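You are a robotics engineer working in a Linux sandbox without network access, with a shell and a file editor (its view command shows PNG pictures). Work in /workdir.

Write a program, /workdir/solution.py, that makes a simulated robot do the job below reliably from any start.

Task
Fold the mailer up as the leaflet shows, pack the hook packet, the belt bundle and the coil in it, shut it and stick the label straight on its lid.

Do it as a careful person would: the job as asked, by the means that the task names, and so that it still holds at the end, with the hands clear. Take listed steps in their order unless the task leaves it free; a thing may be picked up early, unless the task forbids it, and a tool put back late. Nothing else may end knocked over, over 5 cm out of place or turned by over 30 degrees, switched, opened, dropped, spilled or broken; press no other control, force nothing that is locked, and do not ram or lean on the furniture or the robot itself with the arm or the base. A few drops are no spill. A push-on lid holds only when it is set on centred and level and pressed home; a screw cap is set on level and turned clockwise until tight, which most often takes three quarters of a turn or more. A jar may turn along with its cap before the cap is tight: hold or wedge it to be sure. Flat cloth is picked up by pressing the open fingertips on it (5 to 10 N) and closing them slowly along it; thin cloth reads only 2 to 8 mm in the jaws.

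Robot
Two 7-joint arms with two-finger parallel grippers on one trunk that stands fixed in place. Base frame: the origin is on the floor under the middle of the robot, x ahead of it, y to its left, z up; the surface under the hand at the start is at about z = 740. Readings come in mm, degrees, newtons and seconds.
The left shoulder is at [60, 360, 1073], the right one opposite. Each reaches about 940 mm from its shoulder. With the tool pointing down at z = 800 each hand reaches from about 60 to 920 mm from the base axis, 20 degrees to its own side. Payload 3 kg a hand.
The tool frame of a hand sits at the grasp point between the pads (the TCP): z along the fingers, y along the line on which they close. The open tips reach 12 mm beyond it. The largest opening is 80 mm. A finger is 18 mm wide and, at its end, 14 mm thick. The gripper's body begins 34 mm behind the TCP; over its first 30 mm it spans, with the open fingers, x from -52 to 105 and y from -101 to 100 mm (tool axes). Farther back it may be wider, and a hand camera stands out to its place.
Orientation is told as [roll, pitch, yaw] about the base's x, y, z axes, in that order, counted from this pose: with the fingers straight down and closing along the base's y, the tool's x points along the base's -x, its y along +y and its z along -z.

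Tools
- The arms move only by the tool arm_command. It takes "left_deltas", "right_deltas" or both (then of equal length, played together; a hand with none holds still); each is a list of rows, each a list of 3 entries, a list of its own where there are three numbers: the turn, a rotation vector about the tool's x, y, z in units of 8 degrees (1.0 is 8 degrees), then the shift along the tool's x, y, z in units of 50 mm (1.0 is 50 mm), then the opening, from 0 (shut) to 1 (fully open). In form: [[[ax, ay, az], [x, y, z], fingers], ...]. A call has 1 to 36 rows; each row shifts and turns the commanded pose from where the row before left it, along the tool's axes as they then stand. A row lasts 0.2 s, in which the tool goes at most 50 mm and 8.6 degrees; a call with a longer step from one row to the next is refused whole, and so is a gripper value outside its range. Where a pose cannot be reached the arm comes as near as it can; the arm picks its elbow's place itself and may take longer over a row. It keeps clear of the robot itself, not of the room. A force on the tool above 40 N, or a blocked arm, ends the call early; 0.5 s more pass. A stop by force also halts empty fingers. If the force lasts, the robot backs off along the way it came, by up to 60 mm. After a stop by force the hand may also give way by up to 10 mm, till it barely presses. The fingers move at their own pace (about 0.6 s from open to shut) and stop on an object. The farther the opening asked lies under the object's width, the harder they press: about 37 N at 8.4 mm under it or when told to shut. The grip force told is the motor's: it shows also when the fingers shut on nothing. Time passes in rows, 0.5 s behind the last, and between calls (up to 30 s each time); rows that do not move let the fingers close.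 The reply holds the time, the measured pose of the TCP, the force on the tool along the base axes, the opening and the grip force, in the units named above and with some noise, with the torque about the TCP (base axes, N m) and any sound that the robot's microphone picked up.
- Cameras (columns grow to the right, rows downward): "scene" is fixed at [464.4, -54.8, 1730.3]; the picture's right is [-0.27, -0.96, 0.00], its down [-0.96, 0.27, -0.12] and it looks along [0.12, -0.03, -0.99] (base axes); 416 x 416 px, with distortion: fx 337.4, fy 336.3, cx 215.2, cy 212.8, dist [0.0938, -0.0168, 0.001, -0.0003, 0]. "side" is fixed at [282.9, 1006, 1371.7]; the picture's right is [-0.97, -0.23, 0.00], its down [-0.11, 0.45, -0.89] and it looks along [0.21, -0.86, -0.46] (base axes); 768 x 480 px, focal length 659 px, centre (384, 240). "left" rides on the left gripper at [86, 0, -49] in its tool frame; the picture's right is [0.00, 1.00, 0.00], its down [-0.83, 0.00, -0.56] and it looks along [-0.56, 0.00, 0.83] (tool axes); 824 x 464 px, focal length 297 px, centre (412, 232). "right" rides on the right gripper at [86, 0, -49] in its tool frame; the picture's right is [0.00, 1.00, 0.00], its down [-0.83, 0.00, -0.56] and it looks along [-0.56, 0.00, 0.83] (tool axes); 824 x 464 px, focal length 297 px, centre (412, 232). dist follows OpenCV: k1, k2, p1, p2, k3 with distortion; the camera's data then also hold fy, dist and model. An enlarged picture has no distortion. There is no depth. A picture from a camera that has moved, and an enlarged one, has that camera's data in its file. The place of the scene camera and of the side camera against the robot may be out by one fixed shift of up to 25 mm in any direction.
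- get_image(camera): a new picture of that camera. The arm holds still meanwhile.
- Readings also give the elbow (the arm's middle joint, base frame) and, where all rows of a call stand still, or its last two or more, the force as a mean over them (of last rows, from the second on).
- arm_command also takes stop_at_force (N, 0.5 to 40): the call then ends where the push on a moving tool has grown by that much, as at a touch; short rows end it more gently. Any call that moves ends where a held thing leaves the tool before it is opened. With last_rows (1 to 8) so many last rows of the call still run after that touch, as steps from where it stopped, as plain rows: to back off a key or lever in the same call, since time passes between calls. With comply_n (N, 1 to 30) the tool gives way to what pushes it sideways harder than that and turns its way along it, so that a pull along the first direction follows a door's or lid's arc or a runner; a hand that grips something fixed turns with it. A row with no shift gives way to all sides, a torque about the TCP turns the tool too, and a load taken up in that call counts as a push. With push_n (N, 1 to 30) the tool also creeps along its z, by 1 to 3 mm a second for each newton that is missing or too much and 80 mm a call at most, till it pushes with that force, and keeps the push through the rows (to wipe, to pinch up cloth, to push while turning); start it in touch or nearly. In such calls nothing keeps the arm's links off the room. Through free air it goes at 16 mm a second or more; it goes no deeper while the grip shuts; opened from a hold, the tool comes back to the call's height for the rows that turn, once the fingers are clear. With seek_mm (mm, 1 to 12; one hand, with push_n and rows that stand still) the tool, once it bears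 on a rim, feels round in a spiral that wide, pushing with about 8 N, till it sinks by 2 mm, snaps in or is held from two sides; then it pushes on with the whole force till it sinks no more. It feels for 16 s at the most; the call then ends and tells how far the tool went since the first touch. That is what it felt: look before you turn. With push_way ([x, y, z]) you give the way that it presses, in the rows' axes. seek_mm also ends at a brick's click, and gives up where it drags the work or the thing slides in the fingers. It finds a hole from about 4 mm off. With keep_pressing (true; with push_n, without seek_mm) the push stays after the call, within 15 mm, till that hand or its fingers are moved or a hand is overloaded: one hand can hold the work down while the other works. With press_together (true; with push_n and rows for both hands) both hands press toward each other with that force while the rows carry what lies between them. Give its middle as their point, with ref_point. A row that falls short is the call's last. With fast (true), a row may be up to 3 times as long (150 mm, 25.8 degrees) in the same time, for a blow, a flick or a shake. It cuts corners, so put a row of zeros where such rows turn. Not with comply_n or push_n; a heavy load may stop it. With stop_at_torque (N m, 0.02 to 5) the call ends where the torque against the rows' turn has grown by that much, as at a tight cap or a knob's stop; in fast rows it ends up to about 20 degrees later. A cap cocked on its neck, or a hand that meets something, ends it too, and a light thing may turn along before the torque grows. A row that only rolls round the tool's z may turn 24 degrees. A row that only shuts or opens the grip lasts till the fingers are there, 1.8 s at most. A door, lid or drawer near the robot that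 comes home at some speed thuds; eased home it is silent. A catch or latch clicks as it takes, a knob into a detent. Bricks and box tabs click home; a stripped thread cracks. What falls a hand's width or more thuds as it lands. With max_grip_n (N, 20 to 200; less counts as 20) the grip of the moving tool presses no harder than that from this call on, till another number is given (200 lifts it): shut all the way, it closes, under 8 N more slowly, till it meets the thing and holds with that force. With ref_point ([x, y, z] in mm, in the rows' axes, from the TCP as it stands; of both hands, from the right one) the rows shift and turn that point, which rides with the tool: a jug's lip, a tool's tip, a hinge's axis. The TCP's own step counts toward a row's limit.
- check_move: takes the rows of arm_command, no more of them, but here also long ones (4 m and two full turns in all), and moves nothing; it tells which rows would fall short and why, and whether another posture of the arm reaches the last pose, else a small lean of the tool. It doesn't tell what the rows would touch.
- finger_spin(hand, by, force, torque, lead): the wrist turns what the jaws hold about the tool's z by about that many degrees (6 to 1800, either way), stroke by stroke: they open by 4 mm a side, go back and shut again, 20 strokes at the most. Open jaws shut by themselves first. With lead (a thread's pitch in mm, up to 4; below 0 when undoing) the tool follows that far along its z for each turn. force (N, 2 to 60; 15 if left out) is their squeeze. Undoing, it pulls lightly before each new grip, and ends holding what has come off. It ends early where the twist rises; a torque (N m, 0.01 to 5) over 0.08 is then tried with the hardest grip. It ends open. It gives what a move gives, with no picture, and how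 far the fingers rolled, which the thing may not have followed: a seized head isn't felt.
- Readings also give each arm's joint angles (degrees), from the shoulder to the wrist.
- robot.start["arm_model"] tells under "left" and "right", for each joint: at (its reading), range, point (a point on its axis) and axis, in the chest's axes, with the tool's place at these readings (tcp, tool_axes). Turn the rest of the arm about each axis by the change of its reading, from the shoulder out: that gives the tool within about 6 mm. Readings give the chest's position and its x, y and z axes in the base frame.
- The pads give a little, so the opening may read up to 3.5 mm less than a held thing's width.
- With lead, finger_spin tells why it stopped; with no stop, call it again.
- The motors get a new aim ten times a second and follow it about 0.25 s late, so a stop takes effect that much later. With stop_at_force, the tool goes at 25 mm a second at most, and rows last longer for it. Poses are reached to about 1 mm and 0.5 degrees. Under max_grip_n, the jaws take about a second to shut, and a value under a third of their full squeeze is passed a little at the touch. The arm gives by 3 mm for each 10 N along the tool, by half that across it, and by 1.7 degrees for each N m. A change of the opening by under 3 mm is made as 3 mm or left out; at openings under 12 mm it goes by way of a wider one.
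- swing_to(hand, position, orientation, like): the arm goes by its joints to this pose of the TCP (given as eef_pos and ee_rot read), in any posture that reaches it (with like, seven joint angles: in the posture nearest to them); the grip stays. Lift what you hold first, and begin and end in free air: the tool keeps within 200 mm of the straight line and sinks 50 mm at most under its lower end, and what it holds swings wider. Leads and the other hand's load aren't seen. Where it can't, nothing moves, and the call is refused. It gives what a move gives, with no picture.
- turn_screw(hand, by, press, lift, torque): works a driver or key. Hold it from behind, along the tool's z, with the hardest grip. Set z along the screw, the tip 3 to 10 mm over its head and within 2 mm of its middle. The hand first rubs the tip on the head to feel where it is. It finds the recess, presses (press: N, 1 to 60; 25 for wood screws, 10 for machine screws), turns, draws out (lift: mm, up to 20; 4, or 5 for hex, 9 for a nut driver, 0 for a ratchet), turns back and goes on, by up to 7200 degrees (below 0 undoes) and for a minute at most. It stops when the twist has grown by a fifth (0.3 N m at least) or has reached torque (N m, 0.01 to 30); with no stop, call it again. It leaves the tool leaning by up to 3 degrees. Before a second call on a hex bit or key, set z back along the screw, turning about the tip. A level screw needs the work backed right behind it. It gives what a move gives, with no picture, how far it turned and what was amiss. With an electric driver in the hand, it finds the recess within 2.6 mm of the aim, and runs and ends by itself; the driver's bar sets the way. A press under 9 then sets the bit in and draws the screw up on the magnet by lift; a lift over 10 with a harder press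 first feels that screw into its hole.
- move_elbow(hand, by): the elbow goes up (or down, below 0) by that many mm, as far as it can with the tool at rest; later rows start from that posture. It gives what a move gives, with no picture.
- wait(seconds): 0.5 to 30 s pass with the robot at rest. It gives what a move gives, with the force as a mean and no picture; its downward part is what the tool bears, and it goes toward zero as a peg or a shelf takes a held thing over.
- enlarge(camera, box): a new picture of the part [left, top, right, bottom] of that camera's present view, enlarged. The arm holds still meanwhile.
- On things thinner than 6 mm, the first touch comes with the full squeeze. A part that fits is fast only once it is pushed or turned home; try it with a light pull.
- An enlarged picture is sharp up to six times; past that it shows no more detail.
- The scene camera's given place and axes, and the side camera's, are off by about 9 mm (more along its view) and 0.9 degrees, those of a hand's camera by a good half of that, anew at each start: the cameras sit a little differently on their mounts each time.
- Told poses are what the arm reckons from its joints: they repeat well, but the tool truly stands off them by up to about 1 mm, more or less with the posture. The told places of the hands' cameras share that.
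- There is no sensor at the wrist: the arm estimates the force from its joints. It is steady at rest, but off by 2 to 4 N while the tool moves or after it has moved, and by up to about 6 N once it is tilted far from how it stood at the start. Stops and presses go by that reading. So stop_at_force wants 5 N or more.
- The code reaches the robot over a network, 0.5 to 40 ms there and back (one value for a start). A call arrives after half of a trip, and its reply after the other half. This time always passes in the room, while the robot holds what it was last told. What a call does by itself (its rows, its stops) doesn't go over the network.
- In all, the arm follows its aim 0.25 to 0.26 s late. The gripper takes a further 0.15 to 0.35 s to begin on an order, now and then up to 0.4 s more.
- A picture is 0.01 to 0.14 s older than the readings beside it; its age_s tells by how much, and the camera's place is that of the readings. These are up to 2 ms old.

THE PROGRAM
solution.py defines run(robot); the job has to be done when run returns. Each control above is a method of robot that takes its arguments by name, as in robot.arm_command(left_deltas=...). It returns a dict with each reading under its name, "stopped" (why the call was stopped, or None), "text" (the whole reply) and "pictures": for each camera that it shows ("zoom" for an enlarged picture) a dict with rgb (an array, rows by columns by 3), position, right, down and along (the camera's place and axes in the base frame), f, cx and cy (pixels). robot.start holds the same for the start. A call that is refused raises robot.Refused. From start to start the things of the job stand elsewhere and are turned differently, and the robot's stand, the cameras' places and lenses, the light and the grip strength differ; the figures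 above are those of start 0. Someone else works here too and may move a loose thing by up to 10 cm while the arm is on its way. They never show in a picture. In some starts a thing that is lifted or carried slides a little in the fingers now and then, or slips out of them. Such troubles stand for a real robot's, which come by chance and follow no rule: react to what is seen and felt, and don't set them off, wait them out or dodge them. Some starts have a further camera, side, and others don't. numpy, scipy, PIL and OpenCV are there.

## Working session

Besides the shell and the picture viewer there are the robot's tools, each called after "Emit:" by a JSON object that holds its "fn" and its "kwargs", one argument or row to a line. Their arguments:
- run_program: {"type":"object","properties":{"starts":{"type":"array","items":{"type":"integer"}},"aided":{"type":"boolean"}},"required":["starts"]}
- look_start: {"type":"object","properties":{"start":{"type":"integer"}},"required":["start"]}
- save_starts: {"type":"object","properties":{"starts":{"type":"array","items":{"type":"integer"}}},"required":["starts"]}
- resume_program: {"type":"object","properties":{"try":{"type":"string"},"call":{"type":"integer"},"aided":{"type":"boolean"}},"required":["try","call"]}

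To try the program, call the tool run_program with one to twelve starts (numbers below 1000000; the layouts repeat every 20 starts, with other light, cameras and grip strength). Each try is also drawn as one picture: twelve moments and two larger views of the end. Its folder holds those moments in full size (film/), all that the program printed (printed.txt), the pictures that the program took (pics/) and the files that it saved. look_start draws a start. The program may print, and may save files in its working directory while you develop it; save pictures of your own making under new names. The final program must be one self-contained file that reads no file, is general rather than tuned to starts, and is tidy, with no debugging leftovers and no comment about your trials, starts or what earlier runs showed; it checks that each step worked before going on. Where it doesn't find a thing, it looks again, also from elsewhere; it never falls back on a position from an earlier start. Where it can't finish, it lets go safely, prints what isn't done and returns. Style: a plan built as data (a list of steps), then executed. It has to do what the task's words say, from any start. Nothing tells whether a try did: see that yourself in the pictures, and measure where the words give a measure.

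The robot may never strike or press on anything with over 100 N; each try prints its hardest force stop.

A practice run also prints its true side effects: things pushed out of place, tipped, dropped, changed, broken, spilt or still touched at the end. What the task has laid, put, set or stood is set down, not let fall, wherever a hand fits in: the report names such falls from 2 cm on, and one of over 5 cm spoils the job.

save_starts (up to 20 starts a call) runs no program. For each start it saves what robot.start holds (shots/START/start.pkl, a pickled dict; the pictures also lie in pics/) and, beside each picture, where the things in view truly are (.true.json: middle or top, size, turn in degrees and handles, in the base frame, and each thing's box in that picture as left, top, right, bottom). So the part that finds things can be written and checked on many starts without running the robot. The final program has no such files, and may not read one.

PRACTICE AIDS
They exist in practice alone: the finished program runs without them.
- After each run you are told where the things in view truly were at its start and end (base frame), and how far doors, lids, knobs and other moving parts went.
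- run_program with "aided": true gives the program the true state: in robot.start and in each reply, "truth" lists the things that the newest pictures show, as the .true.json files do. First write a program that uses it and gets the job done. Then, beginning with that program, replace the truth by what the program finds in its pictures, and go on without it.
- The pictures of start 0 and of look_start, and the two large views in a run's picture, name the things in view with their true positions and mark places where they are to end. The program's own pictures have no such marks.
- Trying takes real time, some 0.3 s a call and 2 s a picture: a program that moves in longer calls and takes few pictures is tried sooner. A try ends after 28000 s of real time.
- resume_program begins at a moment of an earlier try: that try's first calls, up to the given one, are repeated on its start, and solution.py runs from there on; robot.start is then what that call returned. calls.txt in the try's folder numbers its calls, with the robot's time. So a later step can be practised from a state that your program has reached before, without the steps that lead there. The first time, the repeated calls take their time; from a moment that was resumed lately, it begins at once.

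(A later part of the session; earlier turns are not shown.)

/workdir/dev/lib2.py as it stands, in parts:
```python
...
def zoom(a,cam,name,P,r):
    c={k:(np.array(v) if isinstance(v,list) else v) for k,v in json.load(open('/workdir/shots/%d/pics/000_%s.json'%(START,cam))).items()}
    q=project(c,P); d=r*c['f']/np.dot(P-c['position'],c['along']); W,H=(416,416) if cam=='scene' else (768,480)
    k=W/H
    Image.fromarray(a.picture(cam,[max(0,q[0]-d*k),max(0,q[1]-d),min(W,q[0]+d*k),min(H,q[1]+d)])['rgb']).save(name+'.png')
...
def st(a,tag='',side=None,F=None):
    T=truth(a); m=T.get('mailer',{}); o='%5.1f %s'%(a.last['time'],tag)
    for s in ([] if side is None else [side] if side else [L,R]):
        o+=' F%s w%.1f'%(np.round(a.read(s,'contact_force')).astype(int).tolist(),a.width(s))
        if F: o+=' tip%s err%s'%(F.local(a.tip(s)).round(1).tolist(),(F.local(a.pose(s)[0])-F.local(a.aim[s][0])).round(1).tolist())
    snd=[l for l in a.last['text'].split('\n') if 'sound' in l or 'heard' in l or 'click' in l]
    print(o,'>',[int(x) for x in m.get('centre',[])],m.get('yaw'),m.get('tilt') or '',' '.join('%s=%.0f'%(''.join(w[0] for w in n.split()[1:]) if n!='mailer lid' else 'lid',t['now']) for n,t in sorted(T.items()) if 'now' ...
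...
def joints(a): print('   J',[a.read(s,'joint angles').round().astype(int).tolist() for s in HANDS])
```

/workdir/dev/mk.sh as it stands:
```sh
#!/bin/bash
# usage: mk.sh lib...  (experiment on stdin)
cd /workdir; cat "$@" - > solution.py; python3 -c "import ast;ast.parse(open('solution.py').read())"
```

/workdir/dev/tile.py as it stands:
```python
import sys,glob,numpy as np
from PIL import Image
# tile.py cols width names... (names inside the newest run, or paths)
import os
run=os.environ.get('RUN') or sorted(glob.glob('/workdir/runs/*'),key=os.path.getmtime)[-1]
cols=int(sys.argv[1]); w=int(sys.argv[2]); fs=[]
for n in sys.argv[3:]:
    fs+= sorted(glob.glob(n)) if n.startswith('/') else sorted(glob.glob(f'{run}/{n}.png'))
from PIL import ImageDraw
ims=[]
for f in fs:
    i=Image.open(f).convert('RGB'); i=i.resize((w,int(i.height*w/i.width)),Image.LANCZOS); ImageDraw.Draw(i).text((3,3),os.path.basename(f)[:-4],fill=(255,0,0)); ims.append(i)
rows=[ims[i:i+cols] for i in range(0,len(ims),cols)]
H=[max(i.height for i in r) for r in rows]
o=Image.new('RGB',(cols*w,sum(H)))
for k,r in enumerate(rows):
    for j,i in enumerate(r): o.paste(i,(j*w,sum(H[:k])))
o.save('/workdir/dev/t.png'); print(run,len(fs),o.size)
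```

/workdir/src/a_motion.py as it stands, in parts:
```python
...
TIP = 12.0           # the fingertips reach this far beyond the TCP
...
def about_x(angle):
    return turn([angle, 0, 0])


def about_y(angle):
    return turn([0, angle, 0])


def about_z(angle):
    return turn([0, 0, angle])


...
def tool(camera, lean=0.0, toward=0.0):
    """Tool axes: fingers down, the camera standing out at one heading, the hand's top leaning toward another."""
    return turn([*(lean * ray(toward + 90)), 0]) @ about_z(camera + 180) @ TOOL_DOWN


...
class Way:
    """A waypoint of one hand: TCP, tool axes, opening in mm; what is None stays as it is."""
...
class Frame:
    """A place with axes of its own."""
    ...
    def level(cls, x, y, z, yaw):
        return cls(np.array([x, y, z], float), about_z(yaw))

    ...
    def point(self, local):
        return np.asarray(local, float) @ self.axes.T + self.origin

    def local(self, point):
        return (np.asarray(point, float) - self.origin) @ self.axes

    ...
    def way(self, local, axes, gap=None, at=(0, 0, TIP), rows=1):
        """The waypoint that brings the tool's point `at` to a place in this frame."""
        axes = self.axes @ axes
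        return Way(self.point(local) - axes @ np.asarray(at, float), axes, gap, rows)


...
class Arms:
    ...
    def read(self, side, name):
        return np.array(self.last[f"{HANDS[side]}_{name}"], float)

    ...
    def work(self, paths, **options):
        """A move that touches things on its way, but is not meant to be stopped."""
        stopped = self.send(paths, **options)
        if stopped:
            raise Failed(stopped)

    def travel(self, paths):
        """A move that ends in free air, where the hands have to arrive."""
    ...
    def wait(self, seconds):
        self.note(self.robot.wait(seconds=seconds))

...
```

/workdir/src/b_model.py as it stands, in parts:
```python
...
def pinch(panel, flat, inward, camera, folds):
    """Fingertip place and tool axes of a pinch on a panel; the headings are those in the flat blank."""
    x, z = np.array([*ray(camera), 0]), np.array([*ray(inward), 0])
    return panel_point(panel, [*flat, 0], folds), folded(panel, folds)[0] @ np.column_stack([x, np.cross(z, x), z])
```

Emit:
{"fn": "resume_program", "kwargs": {
  "try": "runs/036_start0",
  "call": 5,
  "aided": true
}}

```text
start 0: the program ran to its end; ended at 93 s after 48 calls; force stops 0; side effects: none; picture: runs/040_start0/film.png
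truly, at the start (base frame, mm): mailer middle [458.0, -29.0, 741.0], turned -102.0 degrees; hook packet middle [670.0, 162.0, 748.0], turned -180.0 degrees; mailer inside top [462.0, -30.0, 743.0], turned -102.0 degrees; belt bundle middle [433.0, 276.0, 748.0], turned 98.0 degrees; coil middle [629.0, 254.0, 748.0], turned -105.0 degrees; label middle [618.0, -351.0, 815.0], turned -90.0 degrees; mailer left inner wall middle [501.0, 179.0, 741.0], turned to 0.0 degrees (shut 90.0, open 0.0); mailer right back ear middle [518.0, -168.0, 741.0], turned to 0.0 degrees (shut 90.0, open 0.0); mailer right wall top middle [422.0, -202.0, 741.0], turned to 0.0 degrees (shut 90.0, open 0.0); mailer right outer wall middle [430.0, -164.0, 741.0], turned to -0.0 degrees (shut 90.0, open 0.0); mailer left wall top middle [494.0, 143.0, 741.0], turned to 0.0 degrees (shut 90.0, open 0.0); mailer right inner wall middle [414.0, -238.0, 741.0], turned to 0.0 degrees (shut 90.0, open 0.0); mailer right lid wing middle [605.0, -180.0, 741.0], turned to 0.0 degrees (shut 90.0, open 0.0); mailer left outer wall middle [486.0, 106.0, 741.0], turned to -0.0 degrees (shut 90.0, open 0.0); mailer right front ear middle [347.0, -133.0, 741.0], turned to -0.0 degrees (shut 90.0, open 0.0); mailer left front ear middle [398.0, 110.0, 741.0], turned to -0.0 degrees (shut 90.0, open 0.0)
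truly, at the end (base frame, mm): mailer middle [530.0, 3.0, 742.0], turned -91.0 degrees; hook packet middle [672.0, 172.0, 748.0], turned -179.0 degrees; mailer inside top [534.0, 3.0, 743.0], turned -91.0 degrees; belt bundle middle [433.0, 276.0, 748.0], turned 98.0 degrees; coil middle [629.0, 254.0, 748.0], turned -105.0 degrees; label middle [618.0, -351.0, 815.0], turned -90.0 degrees; mailer front wall middle [442.0, 5.0, 742.0], turned to 0.4 degrees (shut 90.0, open 0.0); mailer left front ear middle [445.0, 129.0, 742.0], turned to 0.1 degrees (shut 90.0, open 0.0); mailer left outer wall middle [532.0, 141.0, 742.0], turned to 0.0 degrees (shut 90.0, open 0.0); mailer left back ear middle [619.0, 126.0, 742.0], turned to 0.0 degrees (shut 90.0, open 0.0); mailer right front ear middle [441.0, -119.0, 742.0], turned to -0.0 degrees (shut 90.0, open 0.0); mailer left wall top middle [533.0, 179.0, 742.0], turned to 0.2 degrees (shut 90.0, open 0.0); mailer left lid wing middle [707.0, 118.0, 742.0], turned to 0.2 degrees (shut 90.0, open 0.0); mailer left inner wall middle [534.0, 216.0, 742.0], turned to 0.2 degrees (shut 90.0, open 0.0); mailer back wall middle [619.0, 2.0, 742.0], turned to -0.0 degrees (shut 90.0, open 0.0); mailer right outer wall middle [528.0, -135.0, 742.0], turned to 0.1 degrees (shut 90.0, open 0.0)
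truly, parts that move: mailer left inner wall turns from 90 (shut) to 0 (open) degrees: 0 at the start, 0 to 0.2 on the way, 0.2 at the end; mailer right back ear turns from 90 (shut) to 0 (open) degrees: 0 at the start, 0 to 0.1 on the way, 0.1 at the end; mailer right wall top turns from 90 (shut) to 0 (open) degrees: 0 at the start, 0 to 0.1 on the way, 0.1 at the end; mailer right outer wall turns from 90 (shut) to 0 (open) degrees: -0 at the start, -0.9 to 0.1 on the way, 0.1 at the end; mailer left wall top turns from 90 (shut) to 0 (open) degrees: 0 at the start, 0 to 0.2 on the way, 0.2 at the end; mailer right inner wall turns from 90 (shut) to 0 (open) degrees: 0 at the start, 0 to 0 on the way, -0 at the end; mailer right lid wing turns from 90 (shut) to 0 (open) degrees: 0 at the start, -0.4 to 0.2 on the way, -0 at the end; mailer left outer wall turns from 90 (shut) to 0 (open) degrees: -0 at the start, -0 to -0 on the way, 0 at the end
, 3] w29.7 tip[62.9, -124.6, 22.0] err[1.3, -6.9, 0.0] > [485, 2, 753] -92.0 11 bw=10 fw=8 lid=3
 25.3 40 F[-19, 0, 4] w29.7 tip[62.7, -120.8, 28.6] err[1.2, -7.9, -0.1] > [486, 2, 752] -92.0 11 bw=11 fw=12 lid=3
 26.3 50 F[-4, 0, 0] w29.9 tip[62.0, -107.9, 37.2] err[0.4, -1.4, 0.1] > [501, 3, 762] -92.0 13 bw=6 fw=3 lid=7
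 27.2 60 F[-6, 0, 0] w29.9 tip[61.6, -99.7, 42.9] err[0.0, -2.3, 0.2] > [508, 3, 764] -92.0 15 bw=7 fw=3 lid=8
 28.1 70 F[-6, -1, 0] w29.9 tip[62.3, -89.1, 47.3] err[0.7, -1.9, 0.8] > [517, 3, 766] -91.0 16 bw=8 fw=4 lid=8
 29.0 78 F[-5, 0, 0] w29.9 tip[61.9, -80.1, 48.5] err[0.4, -1.5, 0.3] > [526, 4, 766] -91.0 16 bw=8 fw=4 lid=8
 30.0 84 F[-6, 0, 1] w29.9 tip[62.0, -73.9, 48.1] err[0.4, -2.0, -0.5] > [532, 4, 766] -91.0 16 bw=8 fw=4 lid=8
 37.5 held F[-6, 0, 1] w29.9 tip[61.9, -73.8, 48.0] err[0.3, -1.9, -0.6] > [532, 4, 766] -91.0 16 bw=8 fw=4 lid=8
 41.2 rest > [530, 3, 742] -91.0  
 52.0 pre F[0, -1, 3] w80.0 tip[-186.5, 222.4, 107.7] err[-0.2, -0.7, -0.1] F[0, 1, -1] w59.6 tip[-40.3, -136.2, 99.8] err[-0.3, 0.1, 0.3] > [530, 3, 742] -91.0  
   J [[-10, 84, 36, 29, 18, 101, -12], [31, 19, 25, 136, -91, 39, 45]]
 53.3 in F[-1, 2, 1] w59.6 tip[-39.4, -84.5, 38.2] err[0.6, 0.4, -0.1] > [530, 3, 742] -91.0  
 56.2 pinch F[0, 2, 1] w0.0 tip[-39.4, -84.4, 38.2] err[0.6, 0.5, -0.1] > [530, 3, 742] -91.0  
 57.9 rolled F[0, 2, -1] w0.0 tip[-27.4, -85.2, 81.9] err[-0.1, -0.4, -0.2] > [530, 3, 742] -91.0  
 63.9 pinch F[0, -1, 2] w0.0 tip[-117.8, 186.3, 64.9] err[-0.6, 1.2, 0.3] F[-2, 1, 0] w0.0 tip[-26.5, -84.9, 82.0] err[0.8, -0.0, -0.1] > [530, 3, 742] -91.0  
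 66.3 30 F[1, -1, 2] w0.0 tip[-126.0, 156.3, 78.3] err[-0.5, 0.9, 0.2] F[0, 2, 0] w0.0 tip[-39.6, -85.1, 37.9] err[0.4, -0.2, -0.4] > [530, 3, 742] -91.0  
 67.8 (45, 0, 12) F[0, 0, 2] w0.0 > [530, 3, 742] -91.0  
 69.4 (60, 0, 0) F[0, 0, 2] w0.0 > [530, 3, 742] -91.0  
 70.7 (75, 0, 0) F[1, 0, 2] w0.0 > [530, 3, 742] -91.0  
 72.0 (90, 0, 0) F[0, 0, 2] w0.0 > [530, 3, 742] -91.0  
 73.2 (105, -10, 0) F[0, -1, 2] w0.0 > [530, 3, 742] -91.0  
 74.3 (120, -22, 0) F[1, 0, 2] w0.0 > [530, 3, 742] -91.0  
 75.4 (130, -33, 0) F[-1, 0, 3] w0.0 > [530, 3, 742] -91.0  
 76.5 (137, -40, 0) F[-1, -1, 3] w0.0 > [530, 3, 742] -91.0  
   J [[-59, 56, 68, 137, 45, 22, -142], [30, 31, 20, 127, -102, 39, 50]]
 90.2 back F[1, 0, 2] w0.0 tip[-129.4, 96.0, 122.6] err[-0.4, 0.8, -0.1] F[0, 2, 0] w0.0 tip[-39.4, -85.1, 38.0] err[0.6, -0.2, -0.3] > [530, 3, 742] -91.0  
 93.3 free > [530, 3, 742] -91.0
```

```bash
cd /workdir
cat > dev/e2.py <<'E'
def prise(a,F):
    stop=lambda d,z: F.way((106,222+d,z),tool(-90,8,-90),0,at=(9,0,TIP))
    def P(x,z,lean=0,ahead=-8,deeper=0,rows=1):
        # second (outer) finger relative to the first; the leading one touches the edge at (x,z)
        axes=about_x(lean)@about_z(-np.degrees(np.arcsin(ahead/44)))@about_y(-np.degrees(np.arcsin(deeper/44)))@tool(90)
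        first=ahead<=0
        return F.way((-44 if first else -88,-122+x,z),axes,30,at=(9,22 if first else -22,TIP-(0 if first else 15)),rows=rows)
    print(P(0,0).axes.round(2), F.local(P(0,0).point))
    a.travel({L:[P(-9,110)],R:[stop(8,110)]})
    a.travel({L:[P(-7,5)],R:[stop(8,5)]})
    a.work({L:[P(-5,-.5,rows=5)],R:[stop(6,-1)]})
    a.work({L:[P(3,-.3,rows=5)],R:[stop(-3,-1)]}); st(a,'touch',0,F)
    for q in [P(5,32,rows=4),P(5,32,30),P(5,32,30,-8,15),P(5,32,30,0,15,3),P(5,32,30,8,15,3),P(7,47,52,8,0)]:
        a.work({L:[q]}); st(a,'step',L,F)
    G=Frame(F.point((0,-14,0)),F.axes)
    A=lambda G,t,gap,back=0,rows=1: G.way(*pinch('front',(55,-102),90,0,{'front':t}),gap,at=(0,0,TIP+back),rows=rows)
    a.travel({R:[replace(stop(8,3),rows=4),stop(8,130),F.way((170,-100,170),tool(-30),50),A(G,50,50,70)]}); st(a,'left',L,F); joints(a)
    a.travel({R:[A(G,50,50)]}); st(a,'in',0,F)
    zoom(a,'side','a',F.point((0,-60,40)),150)
    a.work({R:[A(G,50,20,rows=3),A(G,50,0,rows=5)]}); st(a,'pinch',0,G)
    a.travel({L:[P(-25,47,52,8,0),P(-40,140,30,8,0)]}); st(a,'away',R,G)
E
dev/mk.sh src/a_motion.py src/b_model.py dev/lib2.py dev/e2.py dev/e3.py <<'E'
def exp(a):
    prise(a,Frame.level(475,0,740.4,-90.7))
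E
python3 - <<'E'
exec(open('/workdir/solution.py').read())
for ahead,deeper,lean in [(-8,0,0),(0,15,30),(8,15,30)]:
    axes=about_x(lean)@about_z(-np.degrees(np.arcsin(ahead/44)))@about_y(-np.degrees(np.arcsin(deeper/44)))@tool(90)
    print((axes@[0,-44,0]).round(1), axes[:,2].round(2), axes[:,0].round(2))
E
```

```text
[-43.3  -8.    0. ] [ 0.  0. -1.] [-0.18  0.98  0.  ]
[-41.4   7.5 -13. ] [ 0.34  0.47 -0.81] [0.   0.87 0.5 ]
[-40.7  14.   -9.2] [ 0.34  0.42 -0.85] [0.18 0.85 0.49]
```

Emit:
{"fn": "resume_program", "kwargs": {
  "try": "runs/036_start0",
  "call": 5,
  "aided": true
}}

```text
start 0: the program ran to its end; ended at 37 s after 14 calls; force stops 1, the hardest at 40 N; side effects: none; picture: runs/041_start0/film.png
truly, at the start (base frame, mm): mailer middle [458.0, -29.0, 741.0], turned -102.0 degrees; hook packet middle [670.0, 162.0, 748.0], turned -180.0 degrees; mailer inside top [462.0, -30.0, 743.0], turned -102.0 degrees; belt bundle middle [433.0, 276.0, 748.0], turned 98.0 degrees; coil middle [629.0, 254.0, 748.0], turned -105.0 degrees; label middle [618.0, -351.0, 815.0], turned -90.0 degrees; mailer left inner wall middle [501.0, 179.0, 741.0], turned to 0.0 degrees (shut 90.0, open 0.0); mailer right back ear middle [518.0, -168.0, 741.0], turned to 0.0 degrees (shut 90.0, open 0.0); mailer right wall top middle [422.0, -202.0, 741.0], turned to 0.0 degrees (shut 90.0, open 0.0); mailer right outer wall middle [430.0, -164.0, 741.0], turned to -0.0 degrees (shut 90.0, open 0.0); mailer left wall top middle [494.0, 143.0, 741.0], turned to 0.0 degrees (shut 90.0, open 0.0); mailer right inner wall middle [414.0, -238.0, 741.0], turned to 0.0 degrees (shut 90.0, open 0.0); mailer right lid wing middle [605.0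, -180.0, 741.0], turned to 0.0 degrees (shut 90.0, open 0.0); mailer left outer wall middle [486.0, 106.0, 741.0], turned to -0.0 degrees (shut 90.0, open 0.0); mailer right front ear middle [347.0, -133.0, 741.0], turned to -0.0 degrees (shut 90.0, open 0.0); mailer left front ear middle [398.0, 110.0, 741.0], turned to -0.0 degrees (shut 90.0, open 0.0)
truly, at the end (base frame, mm): mailer middle [473.0, 2.0, 742.0], turned -91.0 degrees; hook packet middle [670.0, 169.0, 748.0], turned 179.0 degrees; mailer inside top [477.0, 2.0, 743.0], turned -91.0 degrees; belt bundle middle [433.0, 277.0, 748.0], turned 98.0 degrees; coil middle [629.0, 254.0, 748.0], turned -105.0 degrees; label middle [618.0, -351.0, 815.0], turned -90.0 degrees; mailer left front ear middle [389.0, 128.0, 742.0], turned to 0.1 degrees (shut 90.0, open 0.0); mailer front wall middle [385.0, 4.0, 742.0], turned to 0.8 degrees (shut 90.0, open 0.0); mailer right front ear middle [383.0, -120.0, 742.0], turned to -0.0 degrees (shut 90.0, open 0.0); mailer left outer wall middle [477.0, 140.0, 742.0], turned to 0.0 degrees (shut 90.0, open 0.0); mailer left wall top middle [478.0, 178.0, 742.0], turned to -0.0 degrees (shut 90.0, open 0.0); mailer right outer wall middle [470.0, -136.0, 742.0], turned to 0.0 degrees (shut 90.0, open 0.0); mailer left inner wall middle [479.0, 215.0, 742.0], turned to -0.0 degrees (shut 90.0, open 0.0); mailer right wall top middle [469.0, -174.0, 742.0], turned to 0.0 degrees (shut 90.0, open 0.0); mailer left back ear middle [564.0, 124.0, 742.0], turned to 0.0 degrees (shut 90.0, open 0.0); mailer back wall middle [562.0, 0.0, 742.0], turned to 0.1 degrees (shut 90.0, open 0.0)
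truly, parts that move: mailer left inner wall turns from 90 (shut) to 0 (open) degrees: 0 at the start, 0 to 0 on the way, -0 at the end; mailer right back ear turns from 90 (shut) to 0 (open) degrees: 0 at the start, 0 to 0.1 on the way, 0.1 at the end; mailer right wall top turns from 90 (shut) to 0 (open) degrees: 0 at the start, 0 to 0 on the way, 0 at the end; mailer right outer wall turns from 90 (shut) to 0 (open) degrees: -0 at the start, -0 to -0 on the way, 0 at the end; mailer left wall top turns from 90 (shut) to 0 (open) degrees: 0 at the start, 0 to 0 on the way, -0 at the end; mailer right inner wall turns from 90 (shut) to 0 (open) degrees: 0 at the start, 0 to 0 on the way, -0 at the end; mailer right lid wing turns from 90 (shut) to 0 (open) degrees: 0 at the start, 0 to 0.1 on the way, -0 at the end; mailer left outer wall turns from 90 (shut) to 0 (open) degrees: -0 at the start, -0 to -0 on the way, 0 at the end
[[ 0.99  0.17  0.  ]
 [ 0.17 -0.99  0.  ]
 [ 0.    0.   -1.  ]] [ -63.99694402 -134.84998949   12.        ]
 18.6 touch F[-10, 1, 6] w29.9 tip[-64.5, -134.7, -0.1] err[-0.5, -2.8, 0.2] F[5, 0, -1] w0.0 tip[107.7, 229.4, 1.2] err[1.6, 1.4, 1.0] > [476, -1, 742] -91.0  
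 19.9 step F[-6, 2, 1] w29.7 tip[-65.9, -131.2, 30.3] err[-1.8, -1.3, -1.7] > [478, 0, 755] -92.0 7 bw=3 lid=3
 21.8 step F[0, 1, 0] w29.9 tip[-64.3, -127.6, 25.5] err[-0.3, 0.5, -0.1] > [473, 2, 742] -91.0  
 23.2 step F[-1, 1, -1] w29.9 tip[-64.2, -125.2, 22.6] err[0.9, -0.9, 4.2] > [473, 2, 742] -91.0  
 24.5 step F[-1, 1, 0] w29.9 tip[-65.7, -122.6, 24.6] err[1.3, -1.4, 4.3] > [473, 2, 742] -91.0  
 25.8 step F[0, 0, 1] w29.9 tip[-64.7, -127.1, 23.4] err[1.9, -1.5, 4.5] > [473, 2, 742] -91.0  
 27.8 step F[0, 0, -2] w29.9 tip[-68.9, -112.7, 32.2] err[1.4, -1.2, 4.8] > [473, 2, 742] -91.0  
 36.0 left F[0, 12, -6] w29.9 tip[-73.4, -111.7, 30.6] err[-3.3, -0.3, 3.1] > [473, 2, 742] -91.0  
   J [[136, 63, -58, 157, 1, -6, -100], [-38, -43, 100, 163, -37, -8, 20]]
FAILED stopped in row 3 (right hand): the force on the tool passed its limit at 40 N (the readings are from after the stop); the commanded pose is now the measured one
```

```bash
cd /workdir
cat > dev/e2.py <<'E'
def prise(a,F):
    hold=lambda z,rows=1: F.way((25,8,3+z),tool(90,12,90),80,at=(9,0,TIP),rows=rows)
    def P(first,second,rows=1,lean=0):
        (x1,z1),(x2,z2)=first,second
        axes=about_x(lean)@about_z(np.degrees(np.arctan((x2-x1)/44)))@about_y(-np.degrees(np.arctan((z2-z1)/44)))@tool(-90)
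        return F.way((0,-122+(x1+x2)/2,(z1+z2)/2),axes,30,at=(-9,0,TIP),rows=rows)
    hold=lambda z,rows=1: F.way((25,18,3+z),tool(-90,12,90),80,at=(-9,0,TIP),rows=rows)
    a.travel({L:[P((-9,110),(-14,110))],R:[hold(110)]})
    a.travel({L:[P((-7,4),(-12,4))],R:[hold(4)]}); joints(a)
    a.work({L:[P((-5,-.3),(-10,-.3),5)],R:[hold(-.5)]})
    a.work({R:[hold(-6,4)]}); st(a,'hold',0,F)
    a.work({L:[P((6,-.2),(-2,-.2),5)]}); st(a,'touch',0,F)
    for q in [P((7,14),(-1,14),3),P((7,14),(-1,3),2),P((7.5,14),(7.5,3),2),P((0,14),(8,3),2)]:
        a.work({L:[q]}); st(a,'step',L,F)
    for t in (25,40,55,70,84):
        x,z=68*(1-np.cos(np.radians(t))),68*np.sin(np.radians(t))
        x+=np.interp(t,[25,50],[6,4]); z-=np.interp(t,[25,84],[12,15])
        a.work({L:[P((x-8,z+(6 if t<30 else 0)),(x,z),3)]}); st(a,t,0,F)
    a.wait(7); st(a,'held',0,F); joints(a)
    a.travel({L:[P((25,42),(33,42),3),P((5,35),(13,35),3),P((-20,35),(-20,35)),P((-20,130),(-20,130))],R:[Way(),Way(),hold(5),hold(130)]}); st(a,'rest')
E
dev/mk.sh src/a_motion.py src/b_model.py dev/lib2.py dev/e2.py dev/e3.py <<'E'
def exp(a):
    prise(a,Frame.level(475,0,740.4,-90.7))
E
```

```text
(no output)
```

Emit:
{"fn": "resume_program", "kwargs": {
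  "try": "runs/036_start0",
  "call": 5,
  "aided": true
}}

```text
start 0: the program ran to its end; ended at 42 s after 20 calls; force stops 0; side effects: none; picture: runs/042_start0/film.png
truly, at the start (base frame, mm): mailer middle [458.0, -29.0, 741.0], turned -102.0 degrees; hook packet middle [670.0, 162.0, 748.0], turned -180.0 degrees; mailer inside top [462.0, -30.0, 743.0], turned -102.0 degrees; belt bundle middle [433.0, 276.0, 748.0], turned 98.0 degrees; coil middle [629.0, 254.0, 748.0], turned -105.0 degrees; label middle [618.0, -351.0, 815.0], turned -90.0 degrees; mailer left inner wall middle [501.0, 179.0, 741.0], turned to 0.0 degrees (shut 90.0, open 0.0); mailer right back ear middle [518.0, -168.0, 741.0], turned to 0.0 degrees (shut 90.0, open 0.0); mailer right wall top middle [422.0, -202.0, 741.0], turned to 0.0 degrees (shut 90.0, open 0.0); mailer right outer wall middle [430.0, -164.0, 741.0], turned to -0.0 degrees (shut 90.0, open 0.0); mailer left wall top middle [494.0, 143.0, 741.0], turned to 0.0 degrees (shut 90.0, open 0.0); mailer right inner wall middle [414.0, -238.0, 741.0], turned to 0.0 degrees (shut 90.0, open 0.0); mailer right lid wing middle [605.0, -180.0, 741.0], turned to 0.0 degrees (shut 90.0, open 0.0); mailer left outer wall middle [486.0, 106.0, 741.0], turned to -0.0 degrees (shut 90.0, open 0.0); mailer right front ear middle [347.0, -133.0, 741.0], turned to -0.0 degrees (shut 90.0, open 0.0); mailer left front ear middle [398.0, 110.0, 741.0], turned to -0.0 degrees (shut 90.0, open 0.0)
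truly, at the end (base frame, mm): mailer middle [490.0, -2.0, 742.0], turned -93.0 degrees; hook packet middle [670.0, 169.0, 748.0], turned 179.0 degrees; mailer inside top [494.0, -2.0, 743.0], turned -93.0 degrees; belt bundle middle [433.0, 276.0, 748.0], turned 98.0 degrees; coil middle [629.0, 254.0, 748.0], turned -105.0 degrees; label middle [618.0, -351.0, 815.0], turned -90.0 degrees; mailer front wall middle [402.0, 2.0, 742.0], turned to 0.1 degrees (shut 90.0, open 0.0); mailer back wall middle [578.0, -7.0, 741.0], turned to 0.0 degrees (shut 90.0, open 0.0); mailer right outer wall middle [483.0, -140.0, 742.0], turned to 0.1 degrees (shut 90.0, open 0.0); mailer right front ear middle [396.0, -121.0, 742.0], turned to 0.0 degrees (shut 90.0, open 0.0); mailer right back ear middle [570.0, -130.0, 742.0], turned to 0.3 degrees (shut 90.0, open 0.0); mailer left front ear middle [409.0, 126.0, 742.0], turned to 0.2 degrees (shut 90.0, open 0.0); mailer right wall top middle [481.0, -178.0, 742.0], turned to -0.1 degrees (shut 90.0, open 0.0); mailer left outer wall middle [497.0, 136.0, 742.0], turned to 0.0 degrees (shut 90.0, open 0.0); mailer left back ear middle [583.0, 117.0, 742.0], turned to 0.0 degrees (shut 90.0, open 0.0); mailer lid middle [665.0, -11.0, 742.0], turned to 0.0 degrees (shut 90.0, open 0.0)
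truly, parts that move: mailer left inner wall turns from 90 (shut) to 0 (open) degrees: 0 at the start, 0 to 0 on the way, -0 at the end; mailer right back ear turns from 90 (shut) to 0 (open) degrees: 0 at the start, 0 to 0.3 on the way, 0.3 at the end; mailer right wall top turns from 90 (shut) to 0 (open) degrees: 0 at the start, -0.1 to 0 on the way, -0.1 at the end; mailer right outer wall turns from 90 (shut) to 0 (open) degrees: -0 at the start, -0 to 0.1 on the way, 0.1 at the end; mailer left wall top turns from 90 (shut) to 0 (open) degrees: 0 at the start, 0 to 0 on the way, 0 at the end; mailer right inner wall turns from 90 (shut) to 0 (open) degrees: 0 at the start, 0 to 0 on the way, -0 at the end; mailer right lid wing turns from 90 (shut) to 0 (open) degrees: 0 at the start, 0 to 0 on the way, 0 at the end; mailer left outer wall turns from 90 (shut) to 0 (open) degrees: -0 at the start, -0 to 0.1 on the way, 0 at the end
   J [[37, 26, 11, 143, -22, 13, 62], [-6, 45, 41, 118, -34, 42, 58]]
 17.6 hold F[0, 0, 3] w29.9 tip[-1.5, -138.2, -0.1] err[-0.5, 0.2, 0.2] F[-3, -3, 14] w79.8 tip[24.4, 9.4, 4.5] err[-0.6, 0.2, 5.6] > [475, 0, 741] -91.0  
 19.6 touch F[-6, 1, 2] w29.9 tip[-3.2, -131.6, 0.0] err[-1.6, -2.7, 0.2] F[2, 1, 11] w80.0 tip[23.7, 11.8, 4.3] err[-1.3, 2.5, 5.5] > [479, 0, 741] -91.0  
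 20.3 step F[-7, 1, 3] w29.9 tip[-3.2, -131.5, 0.0] err[-1.6, -3.7, -14.0] > [479, 0, 741] -91.0  
 21.2 step F[-7, 1, 3] w29.9 tip[-3.2, -131.5, 0.0] err[-4.4, -3.2, -8.1] > [479, 0, 741] -91.0  
 22.2 step F[-7, 1, 3] w29.9 tip[-3.2, -131.5, 0.0] err[-6.1, -8.0, -8.1] > [479, 0, 741] -91.0  
 23.1 step F[-7, 1, 3] w29.9 tip[-3.2, -131.5, 0.0] err[-7.7, -5.2, -8.1] > [479, 0, 741] -91.0  
 24.2 25 F[-9, 1, 0] w29.9 tip[-4.9, -128.1, 9.3] err[-9.3, -5.7, -10.4] F[5, 0, 10] w79.8 tip[23.6, 12.7, 4.2] err[-1.4, 3.4, 5.4] > [481, 0, 741] -92.0  fw=5
 25.3 40 F[-8, 2, 0] w30.1 tip[-4.6, -120.9, 20.5] err[-8.9, -6.2, -10.7] F[5, -1, 11] w80.0 tip[24.0, 13.4, 4.1] err[-1.0, 4.1, 5.3] > [486, -1, 741] -93.0  fw=11
 26.5 55 F[0, -1, 0] w29.9 tip[-2.1, -104.8, 33.2] err[-6.5, -2.4, -9.3] F[4, -3, 10] w79.8 tip[24.3, 12.4, 4.3] err[-0.7, 3.1, 5.5] > [491, -2, 741] -93.0  
 27.6 70 F[-8, 1, 1] w29.9 tip[0.8, -91.4, 41.3] err[-3.7, -4.9, -8.7] F[6, 0, 11] w79.8 tip[24.4, 12.4, 4.5] err[-0.6, 3.3, 5.6] > [491, -2, 741] -93.0  
 28.3 84 F[-10, 2, 2] w29.9 tip[0.8, -90.9, 41.7] err[-3.7, -20.6, -11.3] F[7, 0, 11] w79.8 tip[24.4, 12.5, 4.5] err[-0.6, 3.4, 5.6] > [491, -2, 741] -93.0  
 35.8 held F[-9, 1, 1] w29.9 tip[1.0, -90.8, 41.8] err[-3.5, -20.5, -11.2] F[7, 0, 11] w79.8 tip[24.5, 12.6, 4.5] err[-0.5, 3.5, 5.6] > [491, -2, 741] -93.0  
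   J [[14, 25, 29, 144, 0, 6, 29], [-6, 46, 41, 116, -34, 42, 57]]
 42.3 rest > [490, -2, 742] -93.0
```

```bash
cd /workdir; ls runs/042_start0/film; python3 dev/tile.py 3 500 film/04* film/06* film/08* >/dev/null 2>&1; python3 dev/tile.py 3 500 'film/03*' 'film/05*' 'film/08*'
```

```text
00_0s.png
01_6s.png
02_6s.png
03_12s.png
04_18s.png
05_23s.png
06_23s.png
07_28s.png
08_36s.png
09_42s.png
10_42s.png
11_42s.png
/workdir/runs/042_start0 3 (1500, 312)
```

View /workdir/dev/t.png

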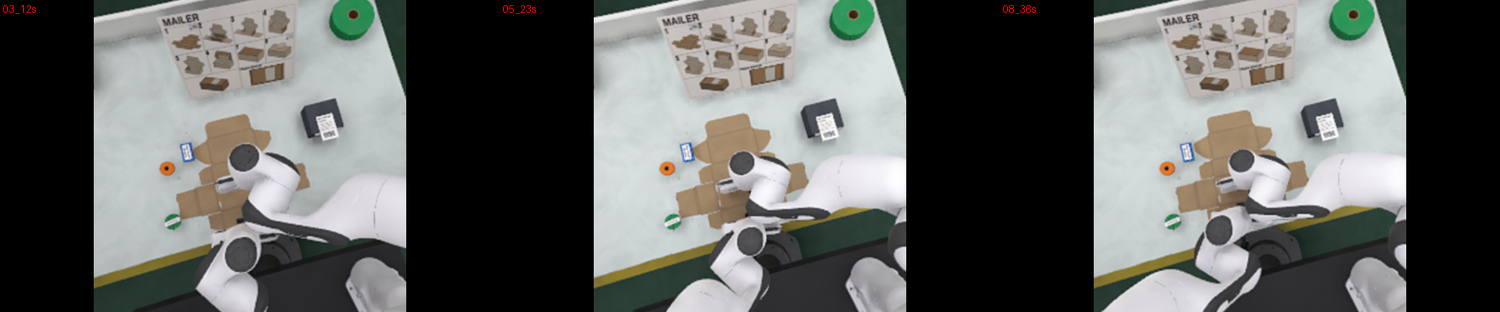

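```bash
cd /workdir
cat > dev/e2.py <<'E'
def prise(a,F):
    stop=lambda d,z: F.way((-106,222+d,z),tool(-90,6,-90),0,at=(9,0,TIP))
    def P(first,second,rows=1):
        (x1,z1),(x2,z2)=first,second
        axes=about_z(-np.degrees(np.arctan((x2-x1)/44)))@about_y(-np.degrees(np.arctan((z2-z1)/44)))@tool(-90)
        return F.way((0,-122+(x1+x2)/2,(z1+z2)/2),axes,30,at=(-9,0,TIP),rows=rows)
    def arc(t,push,rows=3):
        x,z=176*(1-np.cos(np.radians(t)))+push,176*np.sin(np.radians(t))-15
        return P((x-8,z),(x,z),rows)
    a.travel({R:[P((-9,110),(-17,110))],L:[stop(8,110)]})
    a.travel({R:[P((-7,4),(-15,4))],L:[stop(8,4)]}); joints(a)
    a.work({R:[P((-5,-.3),(-13,-.3),5)],L:[stop(6,-1)]})
    a.work({R:[P((3,-.3),(-5,-.3),5)],L:[stop(-3,-1)]}); st(a,'touch',0,F)
    for q in [P((4,21),(-4,21),3),P((4,21),(-4,6),2),P((4.5,21),(4.5,6),2),P((-4,21),(4.5,6),2)]:
        a.work({R:[q]}); st(a,'step',R,F)
    for t in (12,20,30,40,50,60,70,78):
        a.work({R:[arc(t,np.interp(t,[12,30,60],[4,5,3]))]}); st(a,t,0,F)
    a.wait(7); st(a,'held',0,F); joints(a)
    for t in (65,55,47,40): a.work({R:[arc(t,0)]}); st(a,t,R,F)
    a.travel({R:[arc(40,-40),P((0,200),(0,200))],L:[stop(8,5),stop(8,130)]}); st(a,'rest')
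    zoom(a,'side','a',F.point((0,60,60)),200)
E
dev/mk.sh src/a_motion.py src/b_model.py dev/lib2.py dev/e2.py dev/e3.py <<'E'
def exp(a):
    prise(a,Frame.level(475,0,740.4,-90.7))
E
python3 -c "
exec(open('/workdir/solution.py').read())
print(about_z(-10)@about_y(-20)@np.array([-44,0,0]), about_y(19)@np.array([-44,0,0]))"
```

```text
[-40.71832945   7.17974009 -15.04888631] [-41.60281733   0.          14.3249988 ]
```

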